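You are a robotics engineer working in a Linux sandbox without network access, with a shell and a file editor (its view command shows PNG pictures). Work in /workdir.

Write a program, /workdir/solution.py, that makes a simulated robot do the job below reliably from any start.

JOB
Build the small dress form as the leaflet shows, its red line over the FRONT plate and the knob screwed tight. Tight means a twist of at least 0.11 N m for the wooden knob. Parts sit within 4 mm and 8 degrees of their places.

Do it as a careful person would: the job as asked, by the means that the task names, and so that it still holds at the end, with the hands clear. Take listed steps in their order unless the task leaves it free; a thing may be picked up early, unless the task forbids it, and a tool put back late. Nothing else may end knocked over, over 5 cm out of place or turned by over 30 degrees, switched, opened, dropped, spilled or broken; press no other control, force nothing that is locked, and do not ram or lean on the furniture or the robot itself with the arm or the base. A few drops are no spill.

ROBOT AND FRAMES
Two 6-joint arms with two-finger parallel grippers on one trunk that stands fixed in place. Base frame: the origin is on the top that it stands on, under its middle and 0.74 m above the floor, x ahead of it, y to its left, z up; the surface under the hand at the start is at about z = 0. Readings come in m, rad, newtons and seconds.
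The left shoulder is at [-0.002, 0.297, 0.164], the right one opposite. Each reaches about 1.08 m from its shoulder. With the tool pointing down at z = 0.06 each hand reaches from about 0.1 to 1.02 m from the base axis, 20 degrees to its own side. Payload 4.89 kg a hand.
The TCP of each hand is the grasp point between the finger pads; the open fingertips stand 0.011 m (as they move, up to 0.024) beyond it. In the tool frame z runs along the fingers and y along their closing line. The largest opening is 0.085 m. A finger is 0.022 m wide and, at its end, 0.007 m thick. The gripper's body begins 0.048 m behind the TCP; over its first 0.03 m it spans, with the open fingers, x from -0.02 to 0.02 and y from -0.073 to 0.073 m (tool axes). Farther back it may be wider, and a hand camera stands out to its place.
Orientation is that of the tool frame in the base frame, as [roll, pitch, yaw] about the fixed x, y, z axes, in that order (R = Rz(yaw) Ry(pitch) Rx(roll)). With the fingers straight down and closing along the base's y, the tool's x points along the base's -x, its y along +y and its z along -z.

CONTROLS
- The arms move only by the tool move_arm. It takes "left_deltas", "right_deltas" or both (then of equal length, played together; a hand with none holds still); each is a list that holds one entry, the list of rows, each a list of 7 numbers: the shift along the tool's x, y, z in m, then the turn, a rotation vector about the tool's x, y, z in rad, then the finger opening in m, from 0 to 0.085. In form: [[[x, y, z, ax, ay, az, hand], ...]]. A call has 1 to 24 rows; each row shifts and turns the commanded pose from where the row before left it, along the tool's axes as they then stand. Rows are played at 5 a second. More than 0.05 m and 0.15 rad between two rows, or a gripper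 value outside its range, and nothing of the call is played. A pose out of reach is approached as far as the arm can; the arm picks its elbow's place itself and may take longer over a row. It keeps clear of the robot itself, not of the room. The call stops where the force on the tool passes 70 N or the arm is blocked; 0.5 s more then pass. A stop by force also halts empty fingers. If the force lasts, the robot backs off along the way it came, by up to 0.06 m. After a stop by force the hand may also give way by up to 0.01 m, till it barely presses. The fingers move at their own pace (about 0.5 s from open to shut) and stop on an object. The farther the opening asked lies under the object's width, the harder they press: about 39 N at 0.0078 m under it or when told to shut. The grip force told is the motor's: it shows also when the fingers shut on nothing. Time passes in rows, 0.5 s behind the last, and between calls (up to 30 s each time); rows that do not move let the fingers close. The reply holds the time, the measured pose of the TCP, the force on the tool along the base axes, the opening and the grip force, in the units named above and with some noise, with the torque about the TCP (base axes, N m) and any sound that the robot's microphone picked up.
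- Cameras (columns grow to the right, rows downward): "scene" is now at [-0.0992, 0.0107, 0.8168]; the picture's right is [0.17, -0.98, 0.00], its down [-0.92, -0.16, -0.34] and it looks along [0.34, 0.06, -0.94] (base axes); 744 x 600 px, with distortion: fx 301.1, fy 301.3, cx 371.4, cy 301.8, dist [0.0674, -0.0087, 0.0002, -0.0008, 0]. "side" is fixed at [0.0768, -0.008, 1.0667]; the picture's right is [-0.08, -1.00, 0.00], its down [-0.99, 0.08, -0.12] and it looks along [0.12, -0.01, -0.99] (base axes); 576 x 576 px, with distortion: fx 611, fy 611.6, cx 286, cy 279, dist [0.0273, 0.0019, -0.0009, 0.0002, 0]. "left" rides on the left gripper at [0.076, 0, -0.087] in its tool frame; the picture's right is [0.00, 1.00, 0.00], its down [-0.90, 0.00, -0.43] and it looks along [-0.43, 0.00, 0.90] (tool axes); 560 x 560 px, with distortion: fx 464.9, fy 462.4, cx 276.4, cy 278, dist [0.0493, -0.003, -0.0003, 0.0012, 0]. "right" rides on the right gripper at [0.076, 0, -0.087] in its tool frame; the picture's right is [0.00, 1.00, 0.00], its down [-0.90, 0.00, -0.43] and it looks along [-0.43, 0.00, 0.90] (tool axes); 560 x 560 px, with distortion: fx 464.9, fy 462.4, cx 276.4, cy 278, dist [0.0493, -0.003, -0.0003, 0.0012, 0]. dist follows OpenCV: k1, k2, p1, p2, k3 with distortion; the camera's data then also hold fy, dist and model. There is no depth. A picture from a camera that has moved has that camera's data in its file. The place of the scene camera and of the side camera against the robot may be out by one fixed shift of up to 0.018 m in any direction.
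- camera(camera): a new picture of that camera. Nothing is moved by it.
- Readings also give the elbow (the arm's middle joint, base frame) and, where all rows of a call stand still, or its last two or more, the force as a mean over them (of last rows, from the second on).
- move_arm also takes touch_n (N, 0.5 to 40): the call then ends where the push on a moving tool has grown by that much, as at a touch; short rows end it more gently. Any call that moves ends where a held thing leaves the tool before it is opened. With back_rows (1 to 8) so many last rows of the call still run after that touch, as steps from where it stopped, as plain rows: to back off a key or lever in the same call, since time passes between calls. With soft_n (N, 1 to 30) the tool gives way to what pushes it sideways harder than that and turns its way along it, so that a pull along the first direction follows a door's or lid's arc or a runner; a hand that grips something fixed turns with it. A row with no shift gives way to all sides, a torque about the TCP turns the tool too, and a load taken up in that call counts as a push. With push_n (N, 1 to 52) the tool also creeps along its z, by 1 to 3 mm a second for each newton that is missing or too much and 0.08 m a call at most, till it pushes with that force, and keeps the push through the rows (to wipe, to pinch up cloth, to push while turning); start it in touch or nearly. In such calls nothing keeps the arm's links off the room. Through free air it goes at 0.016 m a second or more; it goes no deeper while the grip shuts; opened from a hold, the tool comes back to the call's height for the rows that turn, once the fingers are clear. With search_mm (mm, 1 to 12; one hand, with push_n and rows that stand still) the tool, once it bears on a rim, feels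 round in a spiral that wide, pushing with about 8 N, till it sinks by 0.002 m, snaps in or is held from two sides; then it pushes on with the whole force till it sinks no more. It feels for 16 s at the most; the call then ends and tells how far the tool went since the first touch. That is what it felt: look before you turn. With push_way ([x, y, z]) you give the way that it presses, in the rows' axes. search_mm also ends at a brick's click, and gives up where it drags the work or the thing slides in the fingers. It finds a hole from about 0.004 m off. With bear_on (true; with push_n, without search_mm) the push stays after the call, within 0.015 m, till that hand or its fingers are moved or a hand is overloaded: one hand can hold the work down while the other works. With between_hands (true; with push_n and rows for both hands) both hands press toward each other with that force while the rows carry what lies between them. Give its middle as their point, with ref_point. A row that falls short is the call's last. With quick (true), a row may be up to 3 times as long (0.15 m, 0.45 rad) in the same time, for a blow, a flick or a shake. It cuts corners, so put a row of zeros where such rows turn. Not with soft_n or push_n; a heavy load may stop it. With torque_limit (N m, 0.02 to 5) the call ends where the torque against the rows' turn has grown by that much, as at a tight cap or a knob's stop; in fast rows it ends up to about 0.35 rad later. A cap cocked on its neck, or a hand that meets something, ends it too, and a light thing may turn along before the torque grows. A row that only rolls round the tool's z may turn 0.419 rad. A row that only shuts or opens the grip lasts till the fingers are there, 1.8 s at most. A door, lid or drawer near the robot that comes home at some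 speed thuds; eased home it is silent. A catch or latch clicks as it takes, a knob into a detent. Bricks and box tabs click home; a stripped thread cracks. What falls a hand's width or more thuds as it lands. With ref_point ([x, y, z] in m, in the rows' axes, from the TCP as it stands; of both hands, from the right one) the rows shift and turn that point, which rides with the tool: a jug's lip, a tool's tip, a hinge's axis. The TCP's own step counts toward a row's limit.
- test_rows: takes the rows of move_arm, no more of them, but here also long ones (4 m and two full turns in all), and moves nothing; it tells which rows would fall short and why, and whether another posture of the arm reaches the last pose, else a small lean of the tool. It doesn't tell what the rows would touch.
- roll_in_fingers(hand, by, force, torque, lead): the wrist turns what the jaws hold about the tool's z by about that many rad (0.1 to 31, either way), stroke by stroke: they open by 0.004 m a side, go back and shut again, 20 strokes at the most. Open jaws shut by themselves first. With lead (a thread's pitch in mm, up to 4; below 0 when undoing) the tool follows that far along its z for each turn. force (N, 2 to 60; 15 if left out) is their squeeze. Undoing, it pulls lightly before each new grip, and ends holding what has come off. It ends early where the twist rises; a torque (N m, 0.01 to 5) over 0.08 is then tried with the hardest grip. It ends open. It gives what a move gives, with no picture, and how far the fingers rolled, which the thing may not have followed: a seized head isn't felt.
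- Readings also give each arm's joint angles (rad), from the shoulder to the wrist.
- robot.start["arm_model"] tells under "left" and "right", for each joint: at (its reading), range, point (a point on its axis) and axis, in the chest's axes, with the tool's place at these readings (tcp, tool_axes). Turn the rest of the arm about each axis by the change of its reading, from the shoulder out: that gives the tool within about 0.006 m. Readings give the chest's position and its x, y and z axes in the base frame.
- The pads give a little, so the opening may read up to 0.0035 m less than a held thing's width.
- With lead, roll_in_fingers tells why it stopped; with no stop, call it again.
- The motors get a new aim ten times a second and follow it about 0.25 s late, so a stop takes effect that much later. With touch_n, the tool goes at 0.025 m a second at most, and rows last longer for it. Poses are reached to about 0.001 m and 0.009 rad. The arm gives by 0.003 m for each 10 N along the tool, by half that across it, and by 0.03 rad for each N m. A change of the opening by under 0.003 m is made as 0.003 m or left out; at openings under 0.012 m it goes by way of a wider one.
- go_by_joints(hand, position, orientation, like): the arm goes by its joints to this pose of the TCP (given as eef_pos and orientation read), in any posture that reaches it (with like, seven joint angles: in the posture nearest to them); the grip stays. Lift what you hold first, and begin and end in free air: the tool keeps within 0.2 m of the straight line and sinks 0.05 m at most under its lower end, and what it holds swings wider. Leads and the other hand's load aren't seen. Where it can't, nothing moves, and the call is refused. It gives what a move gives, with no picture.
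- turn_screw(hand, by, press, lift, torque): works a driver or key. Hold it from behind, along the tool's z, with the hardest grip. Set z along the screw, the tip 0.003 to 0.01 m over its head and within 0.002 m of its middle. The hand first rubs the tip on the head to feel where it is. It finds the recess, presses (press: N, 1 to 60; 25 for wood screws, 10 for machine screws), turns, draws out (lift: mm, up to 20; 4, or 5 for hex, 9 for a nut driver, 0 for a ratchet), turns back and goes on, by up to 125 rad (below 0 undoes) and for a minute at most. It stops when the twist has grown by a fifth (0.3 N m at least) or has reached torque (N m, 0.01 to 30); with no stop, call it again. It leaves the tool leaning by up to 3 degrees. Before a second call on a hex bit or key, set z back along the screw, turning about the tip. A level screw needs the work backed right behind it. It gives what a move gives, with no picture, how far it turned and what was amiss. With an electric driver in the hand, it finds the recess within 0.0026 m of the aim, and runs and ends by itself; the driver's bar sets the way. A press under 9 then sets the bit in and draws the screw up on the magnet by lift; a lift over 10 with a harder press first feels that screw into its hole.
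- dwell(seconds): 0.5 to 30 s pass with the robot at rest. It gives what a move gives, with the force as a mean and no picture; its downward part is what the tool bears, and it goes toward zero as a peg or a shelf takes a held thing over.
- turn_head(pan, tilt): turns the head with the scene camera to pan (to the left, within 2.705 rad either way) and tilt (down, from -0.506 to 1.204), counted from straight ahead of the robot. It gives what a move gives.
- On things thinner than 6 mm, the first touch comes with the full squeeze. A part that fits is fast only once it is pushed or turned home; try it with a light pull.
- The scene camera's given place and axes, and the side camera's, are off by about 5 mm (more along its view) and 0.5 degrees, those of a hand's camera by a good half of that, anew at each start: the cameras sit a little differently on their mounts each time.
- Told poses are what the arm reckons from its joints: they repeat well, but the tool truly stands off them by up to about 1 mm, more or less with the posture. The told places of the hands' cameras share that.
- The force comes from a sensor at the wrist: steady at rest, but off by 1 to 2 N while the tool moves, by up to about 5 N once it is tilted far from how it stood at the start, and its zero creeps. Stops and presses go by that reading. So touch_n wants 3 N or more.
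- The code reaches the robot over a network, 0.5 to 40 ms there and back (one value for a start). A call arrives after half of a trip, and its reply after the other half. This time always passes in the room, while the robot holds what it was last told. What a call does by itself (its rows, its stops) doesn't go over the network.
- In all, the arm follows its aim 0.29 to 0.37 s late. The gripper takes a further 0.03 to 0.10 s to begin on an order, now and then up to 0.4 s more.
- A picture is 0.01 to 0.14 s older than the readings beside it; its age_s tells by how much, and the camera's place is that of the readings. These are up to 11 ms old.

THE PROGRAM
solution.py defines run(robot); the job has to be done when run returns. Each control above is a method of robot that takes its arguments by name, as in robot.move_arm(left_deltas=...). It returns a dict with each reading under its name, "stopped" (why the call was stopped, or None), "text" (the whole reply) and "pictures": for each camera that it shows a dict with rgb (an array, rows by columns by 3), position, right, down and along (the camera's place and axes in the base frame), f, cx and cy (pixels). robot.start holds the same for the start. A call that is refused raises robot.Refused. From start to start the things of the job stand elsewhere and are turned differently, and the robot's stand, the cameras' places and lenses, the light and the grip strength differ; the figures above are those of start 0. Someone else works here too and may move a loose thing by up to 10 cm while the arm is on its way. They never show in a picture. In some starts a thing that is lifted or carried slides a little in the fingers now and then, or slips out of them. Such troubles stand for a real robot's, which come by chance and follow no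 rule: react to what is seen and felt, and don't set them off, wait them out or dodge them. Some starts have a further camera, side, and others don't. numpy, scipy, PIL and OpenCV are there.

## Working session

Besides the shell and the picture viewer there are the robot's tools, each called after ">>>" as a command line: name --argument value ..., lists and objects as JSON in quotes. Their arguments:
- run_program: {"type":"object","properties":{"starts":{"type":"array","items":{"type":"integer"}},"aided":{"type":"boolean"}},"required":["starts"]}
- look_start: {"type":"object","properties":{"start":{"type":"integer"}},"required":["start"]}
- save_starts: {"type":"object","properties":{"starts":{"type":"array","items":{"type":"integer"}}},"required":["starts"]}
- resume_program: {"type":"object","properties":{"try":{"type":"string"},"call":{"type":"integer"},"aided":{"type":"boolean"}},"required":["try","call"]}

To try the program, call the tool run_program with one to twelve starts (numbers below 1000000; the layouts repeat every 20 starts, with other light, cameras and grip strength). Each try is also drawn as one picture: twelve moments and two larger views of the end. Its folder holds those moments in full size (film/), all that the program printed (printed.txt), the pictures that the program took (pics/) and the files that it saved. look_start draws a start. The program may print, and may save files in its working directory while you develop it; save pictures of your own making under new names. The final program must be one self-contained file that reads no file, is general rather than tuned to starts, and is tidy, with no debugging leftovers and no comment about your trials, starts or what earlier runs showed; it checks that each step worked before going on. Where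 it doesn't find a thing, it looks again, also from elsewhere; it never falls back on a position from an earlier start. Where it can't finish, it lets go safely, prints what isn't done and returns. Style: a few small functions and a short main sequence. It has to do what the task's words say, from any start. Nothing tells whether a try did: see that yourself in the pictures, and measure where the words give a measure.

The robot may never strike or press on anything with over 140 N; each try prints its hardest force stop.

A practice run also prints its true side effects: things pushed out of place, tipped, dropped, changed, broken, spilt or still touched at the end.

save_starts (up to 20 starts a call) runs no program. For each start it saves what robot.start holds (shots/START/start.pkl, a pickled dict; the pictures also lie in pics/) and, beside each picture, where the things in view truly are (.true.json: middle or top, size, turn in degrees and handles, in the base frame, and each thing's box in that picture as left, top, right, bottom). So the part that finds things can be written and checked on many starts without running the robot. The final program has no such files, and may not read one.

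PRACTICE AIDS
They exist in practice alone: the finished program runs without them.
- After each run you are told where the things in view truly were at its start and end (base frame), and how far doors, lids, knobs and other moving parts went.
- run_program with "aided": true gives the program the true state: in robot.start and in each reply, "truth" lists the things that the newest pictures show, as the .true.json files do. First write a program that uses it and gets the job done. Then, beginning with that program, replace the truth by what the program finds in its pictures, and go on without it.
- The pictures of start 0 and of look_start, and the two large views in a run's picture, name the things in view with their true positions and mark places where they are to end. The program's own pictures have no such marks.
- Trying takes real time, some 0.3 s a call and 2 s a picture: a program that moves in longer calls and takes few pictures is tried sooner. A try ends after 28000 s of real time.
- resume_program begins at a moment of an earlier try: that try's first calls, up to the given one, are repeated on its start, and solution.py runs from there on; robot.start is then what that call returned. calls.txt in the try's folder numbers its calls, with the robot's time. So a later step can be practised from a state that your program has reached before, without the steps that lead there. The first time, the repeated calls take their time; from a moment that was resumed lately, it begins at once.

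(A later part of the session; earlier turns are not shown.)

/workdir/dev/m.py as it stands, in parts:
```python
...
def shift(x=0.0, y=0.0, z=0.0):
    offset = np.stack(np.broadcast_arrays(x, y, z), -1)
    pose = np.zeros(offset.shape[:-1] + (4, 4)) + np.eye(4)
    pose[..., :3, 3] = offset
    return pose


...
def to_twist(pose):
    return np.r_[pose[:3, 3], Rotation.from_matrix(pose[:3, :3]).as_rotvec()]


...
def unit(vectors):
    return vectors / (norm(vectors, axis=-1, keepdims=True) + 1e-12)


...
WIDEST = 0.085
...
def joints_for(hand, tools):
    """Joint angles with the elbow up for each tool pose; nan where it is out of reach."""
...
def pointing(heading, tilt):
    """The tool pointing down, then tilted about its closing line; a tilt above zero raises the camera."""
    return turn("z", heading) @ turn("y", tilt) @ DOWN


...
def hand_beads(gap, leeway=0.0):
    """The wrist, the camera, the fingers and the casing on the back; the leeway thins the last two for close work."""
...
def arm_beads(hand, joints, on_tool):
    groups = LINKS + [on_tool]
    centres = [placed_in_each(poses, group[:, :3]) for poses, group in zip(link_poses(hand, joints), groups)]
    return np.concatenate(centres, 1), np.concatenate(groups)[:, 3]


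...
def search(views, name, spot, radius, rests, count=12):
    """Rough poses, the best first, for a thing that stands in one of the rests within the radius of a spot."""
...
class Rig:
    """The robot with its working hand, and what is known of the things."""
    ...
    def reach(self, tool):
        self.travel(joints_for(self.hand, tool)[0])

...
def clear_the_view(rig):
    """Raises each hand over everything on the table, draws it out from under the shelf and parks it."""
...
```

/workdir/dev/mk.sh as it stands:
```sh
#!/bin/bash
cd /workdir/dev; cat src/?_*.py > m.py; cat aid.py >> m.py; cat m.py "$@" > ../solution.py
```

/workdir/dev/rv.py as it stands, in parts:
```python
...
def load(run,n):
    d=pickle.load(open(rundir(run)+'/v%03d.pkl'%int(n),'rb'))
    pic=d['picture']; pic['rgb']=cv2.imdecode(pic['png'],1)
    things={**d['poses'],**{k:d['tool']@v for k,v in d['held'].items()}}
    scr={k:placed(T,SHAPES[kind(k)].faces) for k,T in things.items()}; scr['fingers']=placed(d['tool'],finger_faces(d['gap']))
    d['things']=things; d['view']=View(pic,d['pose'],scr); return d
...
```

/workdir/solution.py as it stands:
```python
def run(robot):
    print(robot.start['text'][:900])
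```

```bash
cd /workdir/dev; cat > e6.py <<'E'
def run(robot):
    import re
    rig=Rig(robot); rng=np.random.default_rng(1); out=[]
    def selfgap(hand,q):
        c,r=arm_beads(hand,q[None],hand_beads(WIDEST)); c=c[0]
        d=norm(c[36:,None]-c[None,:16],axis=2)-r[36:,None]-r[:16]; i,j=np.unravel_index(d.argmin(),d.shape)
        return d.min(),i+36,j
    clear_the_view(rig); rig.hand='right'; rig.reach(shift(.3,-.25,.33)@pointing(0,0))
    while len(out)<220:
        T=shift(*rng.uniform([.0,-.42,.02],[.3,-.15,.2]))@pointing(rng.uniform(-2,2),rng.uniform(-.8,.8))
        q=joints_for('right',T)[0]
        if np.isnan(q).any() or not -.005<selfgap('right',q)[0]<.005: continue
        d=unit(unit((T[:3,3]-[.06,-.42,0])*[1,1,0])+rng.normal(size=3)*.3)
        poses=[shift(*d*s)@T for s in np.linspace(.066,0,23)]; Q=joints_for('right',np.array(poses))
        if np.isnan(Q).any() or selfgap('right',Q[0])[0]<.04: continue
        rows=[[*to_twist(inv(a)@b).tolist(),WIDEST] for a,b in zip([rig.tool]+poses,poses)]
        try: t=robot.test_rows(right_deltas=[rows])['text']
        except robot.Refused as e: t='REFUSED '+str(e)
        out.append((t,Q,[selfgap('right',q) for q in Q]))
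    pickle.dump(out,open('probe.pkl','wb'))
E
./mk.sh e6.py
```

```text
(no output)
```

>>> run_program --starts '[4]' --aided true

```text
start 4: the program ran to its end; ended at 35 s after 227 calls; force stops 0; side effects: none; picture: runs/016_start4/film.png
truly, at the start (base frame, m): iron foot middle [0.143, -0.026, 0.019], turned -100.0 degrees; square pole middle [0.181, 0.293, 0.131], turned -90.0 degrees; pin dish middle [0.164, 0.19, 0.021], turned -90.0 degrees; wooden column middle [0.069, 0.293, 0.029], turned -90.0 degrees; hip piece middle [0.08, -0.184, 0.033], turned -89.0 degrees; waist piece middle [0.083, -0.288, 0.022], turned -86.0 degrees; bust piece middle [0.176, -0.184, 0.046], turned -89.0 degrees; neck plate middle [0.064, 0.225, 0.013], turned -90.0 degrees; arm middle [0.165, -0.308, 0.083], turned -88.0 degrees; arm middle [0.215, -0.307, 0.083], turned -88.0 degrees; wooden knob middle [0.064, 0.159, 0.022], turned -90.0 degrees; dress form leaflet middle [0.401, 0.037, 0.133], turned -85.0 degrees; body parts board middle [0.133, -0.233, 0.067], turned -88.0 degrees
truly, at the end (base frame, m): iron foot middle [0.143, -0.026, 0.019], turned -100.0 degrees; square pole middle [0.181, 0.293, 0.131], turned -90.0 degrees; pin dish middle [0.164, 0.19, 0.021], turned -90.0 degrees; wooden column middle [0.069, 0.293, 0.029], turned -90.0 degrees; hip piece middle [0.08, -0.184, 0.033], turned -89.0 degrees; waist piece middle [0.083, -0.288, 0.022], turned -86.0 degrees; bust piece middle [0.176, -0.184, 0.046], turned -89.0 degrees; neck plate middle [0.064, 0.225, 0.013], turned -90.0 degrees; arm middle [0.165, -0.308, 0.083], turned -88.0 degrees; arm middle [0.215, -0.307, 0.083], turned -88.0 degrees; wooden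 knob middle [0.064, 0.159, 0.022], turned -90.0 degrees; body parts board middle [0.133, -0.233, 0.067], turned -88.0 degrees; dress form leaflet middle [0.401, 0.037, 0.133], turned -85.0 degrees
```

```bash
cd /workdir/dev; cat > t18.py <<'E'
import pickle,re,collections,numpy as np
out=pickle.load(open('../runs/016_start4/probe.pkl','rb'))
print([l for l in out[0][0].split('\n') if 'row' in l][:3]); R=collections.defaultdict(list); n=0
for t,Q,G in out:
    m=re.search(r'row (\d+): the arm would meet',t)
    if not m: n+=1; continue
    k=int(m[1])-1; g,i,j=G[k]
    R[('base' if j<5 else 'shoulder' if j<9 else 'upper', 'wrist' if i<53 else 'palm' if i<58 else 'cam' if i<63 else 'finger')].append(round(g*1000))
print(n)
for k,v in sorted(R.items()): print(k,sorted(v))
E
python3 t18.py
```

```text
["right hand would fall short: row 19, 20, 21, 22, 23 (row 19: the arm would meet the robot's body; short by 0.003 m and 0.0 rad; no clear posture reaches the last pose from here; it does with the tool turned by [-0.175, -0.175, 0.087] rad about the base axes)"]
3
('base', 'finger') [-1, 5, 15, 18, 18, 20, 25, 25, 27, 31, 31]
('shoulder', 'cam') [-1, 0, 0, 2, 3, 4, 4, 5, 5, 5, 5, 6, 7, 7, 7, 7, 8, 8, 9, 9, 9, 9, 9, 9, 9, 9, 10, 10, 10, 10, 10, 10, 10, 10, 10, 10, 11, 11, 11, 11, 11, 11, 11, 11, 11, 12, 12, 12, 12, 12, 12, 12, 13, 13, 13, 13, 13, 14, 14, 14, 14, 14, 14, 14, 15, 16, 16, 17, 17, 19, 24, 24, 25]
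('shoulder', 'finger') [2, 2, 4, 5, 6, 6, 6, 6, 6, 7, 8, 8, 8, 8, 8, 8, 9, 9, 9, 9, 11, 11, 11, 11, 12, 12, 12, 12, 12, 12, 12, 12, 12, 13, 13, 13, 14, 14, 14, 14, 14, 15, 15, 15, 15, 15, 15, 15, 16, 16, 16, 16, 16, 16, 16, 16, 17, 17, 17, 17, 17, 17, 17, 17, 18, 18, 18, 18, 18, 18, 18, 18, 18, 18, 18, 19, 19, 19, 19, 19, 19, 19, 19, 20, 20, 20, 20, 20, 20, 20, 20, 20, 20, 20, 21, 21, 21, 21, 21, 22, 22, 22, 22, 23, 23, 23, 23, 23, 23, 23, 23, 23, 24, 24, 24, 24, 25, 25, 25, 25, 25, 25, 27, 27, 28, 28, 28, 29, 46, 65]
('upper', 'wrist') [19, 24, 24]
```

```bash
cd /workdir/dev; ls; wc -l src/*; cat mk.sh; cat guard.py; cat aid.py
```

```text
P1.pkl
P2.pkl
P3.pkl
P4.pkl
aid.py
aid_survey.py
base0.py
cam0.py
devfit.py
drv.py
e1.py
e2.py
e3.py
e4.py
e5.py
e6.py
f1.py
f2.py
f3.py
f3b.py
f4.py
f4b.py
f5.py
fb.py
feas.py
feas.txt
guard.py
kin0.py
kin1.py
m.py
mk.sh
mont.py
o1.txt
o2.txt
r.py
res.py
rv.py
show.py
src
src_v1
sub.py
t.py
t10.py
t11.py
t12.py
t13.py
t14.py
t15.py
t16.py
t17.py
t18.py
t2.py
t3.py
t4.py
t5.py
t6.py
t7.py
t8.py
t9.py
tplan.py
tr.py
vis1.py
world1.py
x1.py
x2.py
z.py
   70 src/a_geometry.py
  169 src/b_shapes.py
  178 src/c_arms.py
  211 src/d_vision.py
  165 src/e_rig.py
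  172 src/f_plan.py
  201 src/g_find.py
  192 src/h_job.py
 1358 total
#!/bin/bash
cd /workdir/dev; cat src/?_*.py > m.py; cat aid.py >> m.py; cat m.py "$@" > ../solution.py
_run=run
def run(robot):
    import traceback
    try: _run(robot); log('ALL DONE'); print('ALL DONE')
    except Exception as e:
        log(traceback.format_exc()); r=robot.camera(camera='scene'); print('MISHAP',repr(e))

# ---- dev hooks
import pickle,time
np.set_printoptions(precision=3,suppress=True,linewidth=220)
LOG=open('log.txt','a') if __name__!='m' else None
def log(*a):
    f=lambda x: ('%.3f'%x if isinstance(x,(float,np.floating)) else np.array2string(x,precision=1 if abs(x).max()>4 else 3) if isinstance(x,np.ndarray) and x.ndim and x.size else x)
    print(*map(f,a),flush=True,file=LOG)
NAMES={'iron foot':'foot','square pole':'pole','pin dish':'dish','wooden column':'column','hip piece':'hip','waist piece':'waist','bust piece':'bust','neck plate':'neck plate','wooden knob':'knob','dress form leaflet':'leaflet','body parts board':'body board','stand parts board':'stand board','arm':'first arm'}
def true_poses(things):
    out={}
    for t in things['things'] if isinstance(things,dict) else things:
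        if t['name'] not in NAMES: continue
        n=NAMES[t['name']]; n='second arm' if n in out else n
        T=shift(*t['centre'])@turn('z',np.radians(t['yaw']))
        if kind(n)=='arm': T=T@turn('y',np.radians(t['tilt']))@shift(.0033,0,.061)
        else: T=T@turn('x',-np.radians(t['tilt']))@shift(0,{'hip':-.0023,'bust':.0034}.get(n,0),-t['size'][2]/2)
        out[n]=T
    return out
_snap=Rig.snap; COUNT=[0]
def snap(self):
    cam=self.robot.camera; box={}
    class Spy:
        def camera(s,**k): box['r']=cam(**k); return box['r']
    robot,self.robot=self.robot,Spy(); v=_snap(self); self.robot=robot; COUNT[0]+=1
    pic={k:x for k,x in v.picture.items() if k!='rgb'}; pic['png']=cv2.imencode('.png',v.picture['rgb'])[1]
    pickle.dump(dict(picture=pic,pose=v.pose,tool=self.tool,gap=self.reading('finger_gap'),hand=self.hand,poses=dict(self.poses),held=dict(self.held),done=list(self.done),truth=box['r'].get('truth'),corr=dict(self.corrections),time=self.now['time']),open('v%03d.pkl'%COUNT[0],'wb'))
    log('snap',COUNT[0],self.now['time']); return v
Rig.snap=snap
_play=Rig.play
def play(self,poses,**o):
    r=_play(self,poses,**o)
    if r: log('stopped:',r)
    for k in self.now:
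        if 'sound' in k or 'heard' in k: log('SOUND',k,self.now[k])
    return r
Rig.play=play
```

```bash
cd /workdir/dev; cat src/a_geometry.py src/b_shapes.py
```

```text
"""Builds the small dress form: pole, dish, column, hip, waist, bust, neck plate, knob and the two arms.

Every thing is found by fitting the outline of its shape to pictures from a hand camera. Poses are 4 x 4 matrices;
a thing's own frame has z up and its front toward -y. One hand works at a time while the other is parked.
"""
from dataclasses import dataclass
from functools import cache

import cv2
import numpy as np
from numpy.linalg import inv, norm
from scipy.spatial import cKDTree
from scipy.spatial.transform import Rotation

MM = 0.001
PI = np.pi
UP = np.array([0.0, 0.0, 1.0])


class Mishap(Exception):
    """A step did not go as planned."""


# ------------------------------------------------------------------------------------------------------------ poses

def shift(x=0.0, y=0.0, z=0.0):
    offset = np.stack(np.broadcast_arrays(x, y, z), -1)
    pose = np.zeros(offset.shape[:-1] + (4, 4)) + np.eye(4)
    pose[..., :3, 3] = offset
    return pose


def turn(axis, angle):
    i, j = {"x": (1, 2), "y": (2, 0), "z": (0, 1)}[axis]
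    pose = np.zeros(np.shape(angle) + (4, 4)) + np.eye(4)
    pose[..., i, i] = pose[..., j, j] = np.cos(angle)
    pose[..., j, i], pose[..., i, j] = np.sin(angle), -np.sin(angle)
    return pose


def from_twist(twist):
    """The pose for a shift followed by a rotation vector."""
    pose = shift(*twist.T[:3])
    pose[..., :3, :3] = Rotation.from_rotvec(twist[..., 3:]).as_matrix()
    return pose


def to_twist(pose):
    return np.r_[pose[:3, 3], Rotation.from_matrix(pose[:3, :3]).as_rotvec()]


def between(start, end, step, angle=0.12):
    """Poses along the straight way from start to end, the end included."""
    twist = to_twist(inv(start) @ end)
    count = max(1, int(np.ceil(max(norm(twist[:3]) / step, norm(twist[3:]) / angle))))
    return [start @ from_twist(twist * (k + 1) / count) for k in range(count)]


def placed(pose, points):
    return points @ pose[:3, :3].T + pose[:3, 3]


def placed_in_each(poses, points):
    return points @ poses[:, :3, :3].transpose(0, 2, 1) + poses[:, None, :3, 3]


def unit(vectors):
    return vectors / (norm(vectors, axis=-1, keepdims=True) + 1e-12)


# ---------------------------------------------------------------------------------------- shapes, measures in mm

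@dataclass(eq=False)
class Shape:
    edges: np.ndarray       # both ends and the normals of the two faces that meet there
    sharp: np.ndarray       # edges that show even where they are no outline
    faces: np.ndarray       # triangles

    def __add__(self, other):
        return Shape(*map(np.concatenate, zip(vars(self).values(), vars(other).values())))

    def moved(self, pose):
        edges = np.concatenate([placed(pose, self.edges[:, :2]), self.edges[:, 2:] @ pose[:3, :3].T], 1)
        return Shape(edges, self.sharp, placed(pose, self.faces))


def ring(a, z, b=None, y=0.0, power=2.0, count=32):
    angle = (np.arange(count) + 0.5) * 2 * PI / count
    c, s = np.cos(angle), np.sin(angle)
    size = (abs(c) ** power + abs(s) ** power) ** (-1 / power)
    return np.c_[a * size * c, y + (b or a) * size * s, z + 0 * angle] * MM


def oblong(a, z, b=None, x=0.0, y=0.0):
    return (np.array([[1, 1, 0], [-1, 1, 0], [-1, -1, 0], [1, -1, 0]]) * [a, b or a, 0] + [x, y, z]) * MM


def loft(*rings):
    """The closed body through rings that are listed from the bottom outward and up."""
    a = np.array([0 * rings[0] + rings[0].mean(0), *rings, 0 * rings[0] + rings[-1].mean(0)])
    b = np.roll(a, -1, 1)
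    n = unit(np.cross(b[1:] - a[:-1], a[1:] - b[:-1]))
    edges = np.r_[np.stack([a[1:-1], b[1:-1], n[:-1], n[1:]], 2),
                  np.stack([a[1:-2], a[2:-1], n[1:-1], np.roll(n[1:-1], 1, 1)], 2)].reshape(-1, 4, 3)
    faces = np.r_[np.stack([a[1:-1], b[1:-1], b[2:]], 2), np.stack([a[:-2], b[1:-1], a[1:-1]], 2)]
    return Shape(edges, (edges[:, 2] * edges[:, 3]).sum(1) < 0.72, faces.reshape(-1, 3, 3))


def turned(*profile, count=32):
    return loft(*[ring(radius, z, count=count) for radius, z in profile])


def padded(*profile, chest=()):
    rings = [ring(a, z, b, y, 2.4 if a > 15 else 2) for a, b, y, z in profile]
    for points, swell in zip(rings, chest):
        points[:, 1] -= swell * MM * (points[:, 1] < 0) * np.exp(-((abs(points[:, 0]) / MM - 15) / 9) ** 2)
    return loft(*rings)


def block(a, b, bottom, top, x=0.0, y=0.0):
    return loft(oblong(a, bottom, b, x, y), oblong(a, top, b, x, y))


def mark(outline, normal=UP):
    """A closed line on a flat face."""
    edges = np.stack([outline, np.roll(outline, -1, 0), 0 * outline + normal, 0 * outline + normal], 1)
    return Shape(edges, np.ones(len(edges), bool), np.zeros((0, 3, 3)))


def bore(bottom, top):
    return mark(oblong(5.3, top)) + mark(oblong(5.3, bottom), -UP)


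def bracket(x, y, top):
    return block(4.3, 8.8, top - 14, top, x, y) + mark(oblong(1.8, top, 6.3, x, y))


def box(a, b, bottom, top, x=0.0, y=0.0, lean=0.0):
    """A solid to keep clear of: its pose and half sizes. With b = 0 it is a cylinder."""
    middle = shift(x * MM, y * MM, (bottom + top) / 2 * MM)
    return middle @ turn("x", lean), np.array([a, b, (top - bottom) / 2]) * MM


SHAPES = {
    "leaflet": loft(oblong(210, 0, 96.5), oblong(210, 265, 1, y=37.5)),
    "stand board": block(105, 100, 0, 8) + block(11.9, 11.9, 8, 33.6, -68.2, 62),
    "body board": block(105, 100, 0, 8) + block(5.8, 38.9, 8, 134, 56.4, 53.2)
    + bracket(66.7, 28.3, 134) + bracket(66.7, 78.3, 134),
    "foot": turned((60, 0), (60, 7.1), (56.7, 10.6), (20, 13.2), count=48) + block(9.8, 9.8, 13.2, 37)
    + mark(oblong(5.15, 37)) + mark(oblong(16.3, 13.2, 5.4, y=-47.6)),
    "pole": loft(oblong(4, 0), oblong(5, 2), oblong(5, 233), oblong(4, 235)) + turned((4, 235), (4, 244.3), (3, 246)),
    "dish": turned((20, 0), (28.1, 3), (29.1, 14.1), (27.1, 14.1), (26.1, 6.1), (20, 5.1)) + bore(0, 5.1),
    "column": turned((13.9, 0), (14, 4.1), (10.7, 7), (13.6, 13.1), (14, 22.3), (13.4, 30.4), (9.6, 35.2), (14, 38.3),
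                     (14, 42)) + bore(0, 42),
    "hip": padded((42.3, 25.8, 0.9, 0), (43.2, 27, 1.3, 12), (42.6, 26.8, 1.6, 24), (38.8, 24.8, 1.1, 38),
                  (33.2, 21.9, 0, 50)) + bore(0, 50),
    "waist": padded((33.2, 21.9, 0, 0), (29.8, 20, 0, 8), (28.4, 19.6, 0, 14), (29.5, 20.1, 0, 20), (32.1, 21.4, 0, 28))
    + bore(0, 28),
    "bust": padded((32.2, 21.4, 0, 0), (34.9, 22.5, 0, 12), (36.5, 24, 0, 20), (37.5, 23, 0, 28), (38.4, 21, 0, 40),
                   (39.7, 16, 0.4, 50), (32.9, 14, 1, 57), (12.9, 13, 0, 64), (12.5, 12.5, 0, 76),
                   chest=(0, 3.5, 8.5, 7.5, 2))
    + bore(0, 76) + bracket(-42.7, 0, 48) + bracket(42.7, 0, 48),
    "neck plate": turned((14.4, 0), (15.05, 8.2), (13.1, 10)) + bore(0, 10),
    "knob": turned((10.9, 0), (10.9, 2.7), (10.3, 4.9), (13.2, 9.3), (13.6, 16), (13.4, 20), (11.5, 23.7), (5.8, 26.9),
                   (1, 28)),
    "arm": turned((5.1, -121), (6.9, -112), (8.4, -80), (9.45, -50), (10.6, -17), (9.6, -6.1), (6.05, 0), count=24)
    + block(4.6, 5.9, -8.3, -5.3, -12.6) + block(1.5, 5.9, -25, -8.3, -15.7),
}
SOLIDS = {
    "leaflet": [box(210, 4, -17, 283, y=-28, lean=-0.468), box(210, 4, -4, 270, y=65, lean=0.219),
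                box(210, 55, 0, 120, y=25)],
    "stand board": [box(105, 100, 0, 8), box(12, 12, 8, 34, -68, 62), box(6, 6, 8, 30, 35, 45)]
    + [box(5, 5, 8, 22, x, y) for x, y in ((-68, -50), (0, -55), (66, -55))],
    "body board": [box(105, 100, 0, 8), box(6, 39, 8, 134, 56.4, 53.2)]
    + [box(5, 5, 8, 24, x, y) for x, y in ((-52, -52), (52, -52), (-48, 48))],
    "foot": [box(60, 0, 0, 13), box(10, 10, 13, 37)],
    "pole": [box(5, 5, 0, 246)],
    "dish": [box(29, 0, 0, 14)],
    "column": [box(14, 0, 0, 42)],
    "hip": [box(42, 27, 0, 38, y=1), box(34, 22, 38, 50)],
    "waist": [box(32, 22, 0, 28)],
    "bust": [box(36, 27, 0, 48, y=-3), box(47, 9, 34, 48), box(34, 14, 48, 60), box(13, 0, 60, 76)],
    "neck plate": [box(15, 0, 0, 10)],
    "knob": [box(13.6, 0, 0, 28)],
    "arm": [box(10.6, 0, -122, 0)],
}
ROOM = [box(3000, 3000, -999, 0), box(3000, 500, 0, 3000, y=-1100), box(500, 3000, 0, 3000, x=1190),
        box(210, 620, 615, 1000, x=625), box(65, 20, 510, 620, 625, 355), box(65, 20, 510, 620, 625, -355)]
MAST = [box(47, 0, 0, 100), box(103, 22, 98, 126, x=-28), box(100, 140, 790, 1010, x=-160),
        (shift(-0.083, 0, 0.46) @ turn("y", -0.22), np.array([0.018, 0.018, 0.36]))]
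UNSEEN = [box(250, 600, 0, 268, x=450), box(150, 170, 0, 268, x=50)]
HANGING = shift(-15.7 * MM, 0, -15 * MM) @ turn("y", 0.062) @ shift(15.7 * MM, 0, 15 * MM)
PEGS = {"stand board": {"pole": (-68, 62, 8), "dish": (34.7, 45.1, 14), "column": (-68, -50, 8),
                        "neck plate": (0, -55, 8), "knob": (66, -55, 8)},
        "body board": {"hip": (-52, -52.5, 8), "waist": (52, -52, 8), "bust": (-48, 48.2, 8),
                       "first arm": (82.4, 78.3, 142.6), "second arm": (82.4, 28.3, 142.6)}}


def kind(name):
    return "arm" if name.endswith("arm") else name


def settled(name, pose):
    """How a part that is put in this pose comes to rest: an arm swings in on its hook."""
    return pose @ HANGING if kind(name) == "arm" else pose


def on_pegs(board):
    return {name: settled(name, shift(*np.multiply(place, MM))) for name, place in PEGS[board].items()}


def shape_of(name):
    """A thing goes by its name; a group of things by its shape."""
    return name if isinstance(name, Shape) else SHAPES[kind(name)]


@cache
def surface(name):
    return np.concatenate([np.linspace(a, b, int(norm(b - a) / 0.002) + 2)[:-1] for a, b in shape_of(name).edges[:, :2]])


def middle(name, pose):
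    heights = surface(name)[:, 2]
    return placed(pose, UP * (heights.min() + heights.max()) / 2)


def lying(name, tilt, roll=0):
    """The pose of a part that rests on the table with its middle over the origin; angles in degrees."""
    pose = turn("x", np.radians(tilt)) @ turn("z", np.radians(roll))
    return shift(*-middle(name, pose)[:2], -placed(pose, surface(name))[:, 2].min()) @ pose


def on_its_side(name):
    """The ways in which a part lies still on its side."""
    rests = [lying(name, 90, roll) for roll in range(0, 360, 15)]
    heights = np.array([middle(name, rest)[2] for rest in rests])
    return [rest for rest, height in zip(rests, heights) if height < heights.min() + 0.0005]
```

```bash
cd /workdir/dev; cat src/c_arms.py
```

```text
# ------------------------------------------------------------------------------------- the arms and their clearance

HANDS = ("right", "left")
MIRROR = {"right": np.eye(4), "left": np.diag([1.0, -1, 1, 1])}
SHOULDER = shift(0.06, -0.42, 0.164)
LIMITS = np.array([[-2.967, 2.967], [-1.658, 1.954], [0.035, 2.862], [-1.151, 4.764], [0.3, 2.84], [-3.054, 3.054]])
PARKED = {"right": np.array([1.5, -0.08, 0.32, 0.24, 1.57, 0]), "left": np.array([1.4, -0.4, 0.9, 0.5, 1.57, 0])}
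DOWN = turn("y", PI)
CAMERA_LEAN = 0.4433
CAMERA = shift(0.076, 0, -0.087) @ turn("y", -CAMERA_LEAN) @ turn("z", PI / 2)
WIDEST = 0.085


def link_poses(hand, joints):
    """The poses of the four links and of the tool, for each row of joint angles."""
    q = np.atleast_2d(joints).T
    links = [MIRROR[hand] @ SHOULDER @ turn("z", q[0])]
    links.append(links[-1] @ shift(0, 0.138, 0) @ turn("y", q[1]))
    links.append(links[-1] @ shift(0, -0.131, 0.425) @ turn("y", q[2]))
    links.append(links[-1] @ shift(0, 0.127, 0.392) @ turn("y", -q[3]))
    wrist = links[-1] @ shift(x=0.1) @ turn("x", PI / 2 - q[4]) @ turn("z", -q[5])
    return links + [wrist @ DOWN @ shift(z=0.242) @ MIRROR[hand]]


def joints_for(hand, tools):
    """Joint angles with the elbow up for each tool pose; nan where it is out of reach."""
    wrist = inv(SHOULDER) @ MIRROR[hand] @ np.reshape(tools, (-1, 4, 4)) @ MIRROR[hand] @ shift(z=-0.242) @ DOWN
    x, y, z = wrist[:, :3, 3].T
    with np.errstate(invalid="ignore"):
        pan = np.arctan2(y, x) - np.arcsin(0.134 / np.hypot(x, y))
        w = turn("z", -pan) @ wrist
        pitch = np.arctan2(w[:, 0, 2], w[:, 2, 2])
        out, up = w[:, 0, 3] - 0.1 * np.cos(pitch), z + 0.1 * np.sin(pitch)
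        elbow = np.arccos((out ** 2 + up ** 2 - 0.425 ** 2 - 0.392 ** 2) / (2 * 0.425 * 0.392))
        lift = np.arctan2(out, up) - np.arctan2(0.392 * np.sin(elbow), 0.425 + 0.392 * np.cos(elbow))
        q = np.c_[pan, lift, elbow, lift + elbow - pitch, np.arccos(-w[:, 1, 2]), -np.arctan2(w[:, 1, 0], w[:, 1, 1])]
        q = (q - LIMITS.mean(1) + PI) % (2 * PI) - PI + LIMITS.mean(1)
        q[~((q > LIMITS[:, 0] + 0.06) & (q < LIMITS[:, 1] - 0.06)).all(1)] = np.nan
    return q


def pointing(heading, tilt):
    """The tool pointing down, then tilted about its closing line; a tilt above zero raises the camera."""
    return turn("z", heading) @ turn("y", tilt) @ DOWN


def beads(start, end, radius, count):
    """A row of spheres: centres and radii."""
    return np.c_[np.linspace(start, end, count), np.zeros(count) + radius]


LINKS = [np.r_[beads((0, 0, -0.15), (0, 0, 0.015), np.linspace(0.075, 0.063, 5), 5),
               beads((0, 0.04, 0), (0, 0.15, 0), 0.064, 4)],
         np.r_[beads((0, 0, 0.05), (0, 0, 0.375), [0.06, 0.05] + [0.046] * 5 + [0.05, 0.06], 9),
               beads((0, 0.012, 0.425), (0, -0.125, 0.425), 0.063, 5)],
         np.r_[beads((0, 0, 0.05), (0, 0, 0.36), [0.055] + [0.041] * 9, 10),
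               beads((0, -0.018, 0.392), (0, 0.09, 0.392), 0.043, 5)],
         beads((-0.022, 0, 0), (0.07, 0, 0), 0.043, 5)]
BASE, UPPER_ARM, FOREARM, WRIST, HAND = slice(0, 5), slice(0, 16), slice(16, 36), slice(36, None), slice(46, None)


def tip_reach(gap):
    """How far the fingertips stand beyond the TCP at this opening."""
    return 0.011 + 0.0572 * (np.sqrt(1 - ((gap / 2 - 0.0051) / 0.0572) ** 2) - 0.757)


@cache
def hand_beads(gap, leeway=0.0):
    """The wrist, the camera, the fingers and the casing on the back; the leeway thins the last two for close work."""
    tip, y = tip_reach(gap), gap / 2
    crank = np.arccos((y - 0.0055) / 0.0575) - 0.99
    knuckle, follower = np.array([0, 0.0306 + 0.0317 * np.cos(crank), 0.0317 * np.sin(crank) - 0.0835]), (0, y, tip)
    finger = np.concatenate(
        [beads((x, y + 0.0035, tip - 0.004), (x, y + 0.0035, tip - 0.032), 0.0035, 5) for x in (-0.007, 0, 0.007)]
        + [beads((-0.0095, y + 0.002, tip - 0.0015), (0.0095, y + 0.002, tip - 0.0015), 0.0015, 2)]
        + [beads((x, 0.013, -0.0775), np.add(follower, (x, 0.008, -0.044)), 0.008, 4) for x in (-0.011, 0.011)]
        + [beads(knuckle, np.add(follower, (0, 0.025, -0.051)), 0.0075, 5), beads((0, 0.04, -0.08), knuckle, 0.008, 2),
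           beads(np.add(follower, (0, 0.009, -0.02)), np.add(follower, (0, 0.016, -0.042)), 0.007, 3)])
    casing = np.concatenate([beads((-0.049, -0.01, z), (-0.049, 0.01, z), 0.005, 3) for z in (-0.087, -0.102, -0.117)])
    slim = np.r_[finger, finger * [1, -1, 1, 1], casing] - [0, 0, 0, leeway]
    return np.r_[beads((0, 0, -0.265), (0, 0, -0.115), np.linspace(0.043, 0.039, 7), 7),
                 beads((0, -0.018, -0.068), (0, 0.018, -0.068), 0.021, 3),
                 beads((0, -0.012, -0.09), (0, 0.012, -0.09), 0.03, 2),
                 beads((0.04, 0, -0.115), (0.066, 0, -0.108), 0.01, 3),
                 beads((0.083, -0.004, -0.102), (0.083, 0.004, -0.102), 0.021, 2), slim]


def part_beads(name, pose):
    rows = []
    for place, (a, b, c) in SOLIDS[kind(name)]:
        radius = min(a, b or a, c, 0.012)
        spans = [np.linspace(radius - s, s - radius, int(s / radius + 0.99)) for s in (a, b or a, c)]
        centres = np.stack(np.meshgrid(*spans), -1).reshape(-1, 3)
        rows.append(np.c_[placed(pose @ place, centres), radius + 0 * centres[:, 0]])
    return np.concatenate(rows)


def arm_beads(hand, joints, on_tool):
    groups = LINKS + [on_tool]
    centres = [placed_in_each(poses, group[:, :3]) for poses, group in zip(link_poses(hand, joints), groups)]
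    return np.concatenate(centres, 1), np.concatenate(groups)[:, 3]


def gap_to_solids(centres, radii, solids, enough=0.06):
    """For each set of beads the least gap to the solids."""
    least = np.full(len(centres), enough)
    low, high = centres.min(0) - (radii + enough)[:, None], centres.max(0) + (radii + enough)[:, None]
    for pose, (a, b, c) in solids:
        extent = abs(pose[:3, :3]) @ [a, b or a, c]
        near = ((low < pose[:3, 3] + extent) & (high > pose[:3, 3] - extent)).all(1)
        if near.any():
            x, y, z = abs(pose[:3, :3].T @ (centres[:, near].reshape(-1, 3) - pose[:3, 3]).T)
            out = np.array([x - a, y - b, z - c] if b else [np.hypot(x, y) - a, z - c])
            gaps = np.sqrt((np.maximum(out, 0) ** 2).sum(0)) + np.minimum(out.max(0), 0)
            least = np.minimum(least, (gaps.reshape(len(centres), -1) - radii[near]).min(1))
    return least


def gap_to_beads(centres, radii, others, other_radii, enough=0.06):
    reach = (radii[:, None] + other_radii + enough)[..., None]
    near = (centres.min(0)[:, None] < others.max(0) + reach) & (centres.max(0)[:, None] > others.min(0) - reach)
    i, j = np.nonzero(near.all(-1))
    return (norm(centres[:, i] - others[:, j], axis=2) - radii[i] - other_radii[j]).min(1, initial=enough)


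def clearance(hand, joints, on_tool, solids, resting=PARKED):
    """For each row of joint angles the least gap to the solids, the room and the robot, the other arm resting."""
    joints = np.atleast_2d(joints)
    least, valid = np.full(len(joints), -1.0), ~np.isnan(joints).any(1)
    if valid.any():
        other = HANDS[1 - HANDS.index(hand)]
        c, r = arm_beads(hand, joints[valid], on_tool)
        moving = c[:, BASE.stop:], r[BASE.stop:]
        to_robot = [gap_to_beads(c, r, *arm_beads(other, resting[other], hand_beads(WIDEST))) - 0.012,
                    gap_to_beads(c[:, WRIST], r[WRIST], c[:, UPPER_ARM], r[UPPER_ARM]) - 0.012,
                    gap_to_beads(c[:, HAND], r[HAND], c[:, FOREARM], r[FOREARM]) - 0.012,
                    gap_to_solids(*moving, MAST) - 0.008]
        least[valid] = np.min(to_robot + [gap_to_solids(*moving, ROOM + solids)], 0)
    return least


def joint_line(start, end, step=0.03):
    return np.linspace(start, end, int(abs(end - start).max() / step) + 2)


def find_way(is_free, start, end, tries=2500):
    """Joint angles to pass from start to end, by growing a random tree from each of them; None if there is no way."""
    rng = np.random.default_rng(0)
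    low = np.maximum(np.minimum(start, end) - 0.8, LIMITS[:, 0] + 0.1)
    high = np.minimum(np.maximum(start, end) + 0.8, LIMITS[:, 1] - 0.1)

    def is_open(a, b):
        return is_free(joint_line(a, b, 0.2)) and is_free(joint_line(a, b))

    def grow(branches, goal, reach):
        branch = min(branches, key=lambda b: abs(b[-1] - goal) @ [3, 3, 2, 1, 1, 0.5])
        node = branch[-1] + (goal - branch[-1]) * min(1, reach / (abs(goal - branch[-1]).max() + 1e-9))
        if is_open(branch[-1], node):
            branches.append(branch + [node])
            return True
        return False

    if is_open(start, end):
        return [start, end]
    trees = [[start]], [[end]]
    for k in range(tries):
        this, other = trees[k % 2], trees[1 - k % 2]
        if grow(this, rng.uniform(low, high), rng.choice([0.15, 0.5])) and grow(other, this[-1][-1], 9):
            way = trees[0][-1] + trees[1][-1][-2::-1]
            way = [q for a, b in zip(way, way[1:]) for q in joint_line(a, b, 0.4)[:-1]] + [end]
            for _ in range(50):
                i, j = sorted(rng.integers(0, len(way), 2))
                if j > i + 1 and is_open(way[i], way[j]):
                    way = way[:i + 1] + way[j:]
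            return way
    return None
```

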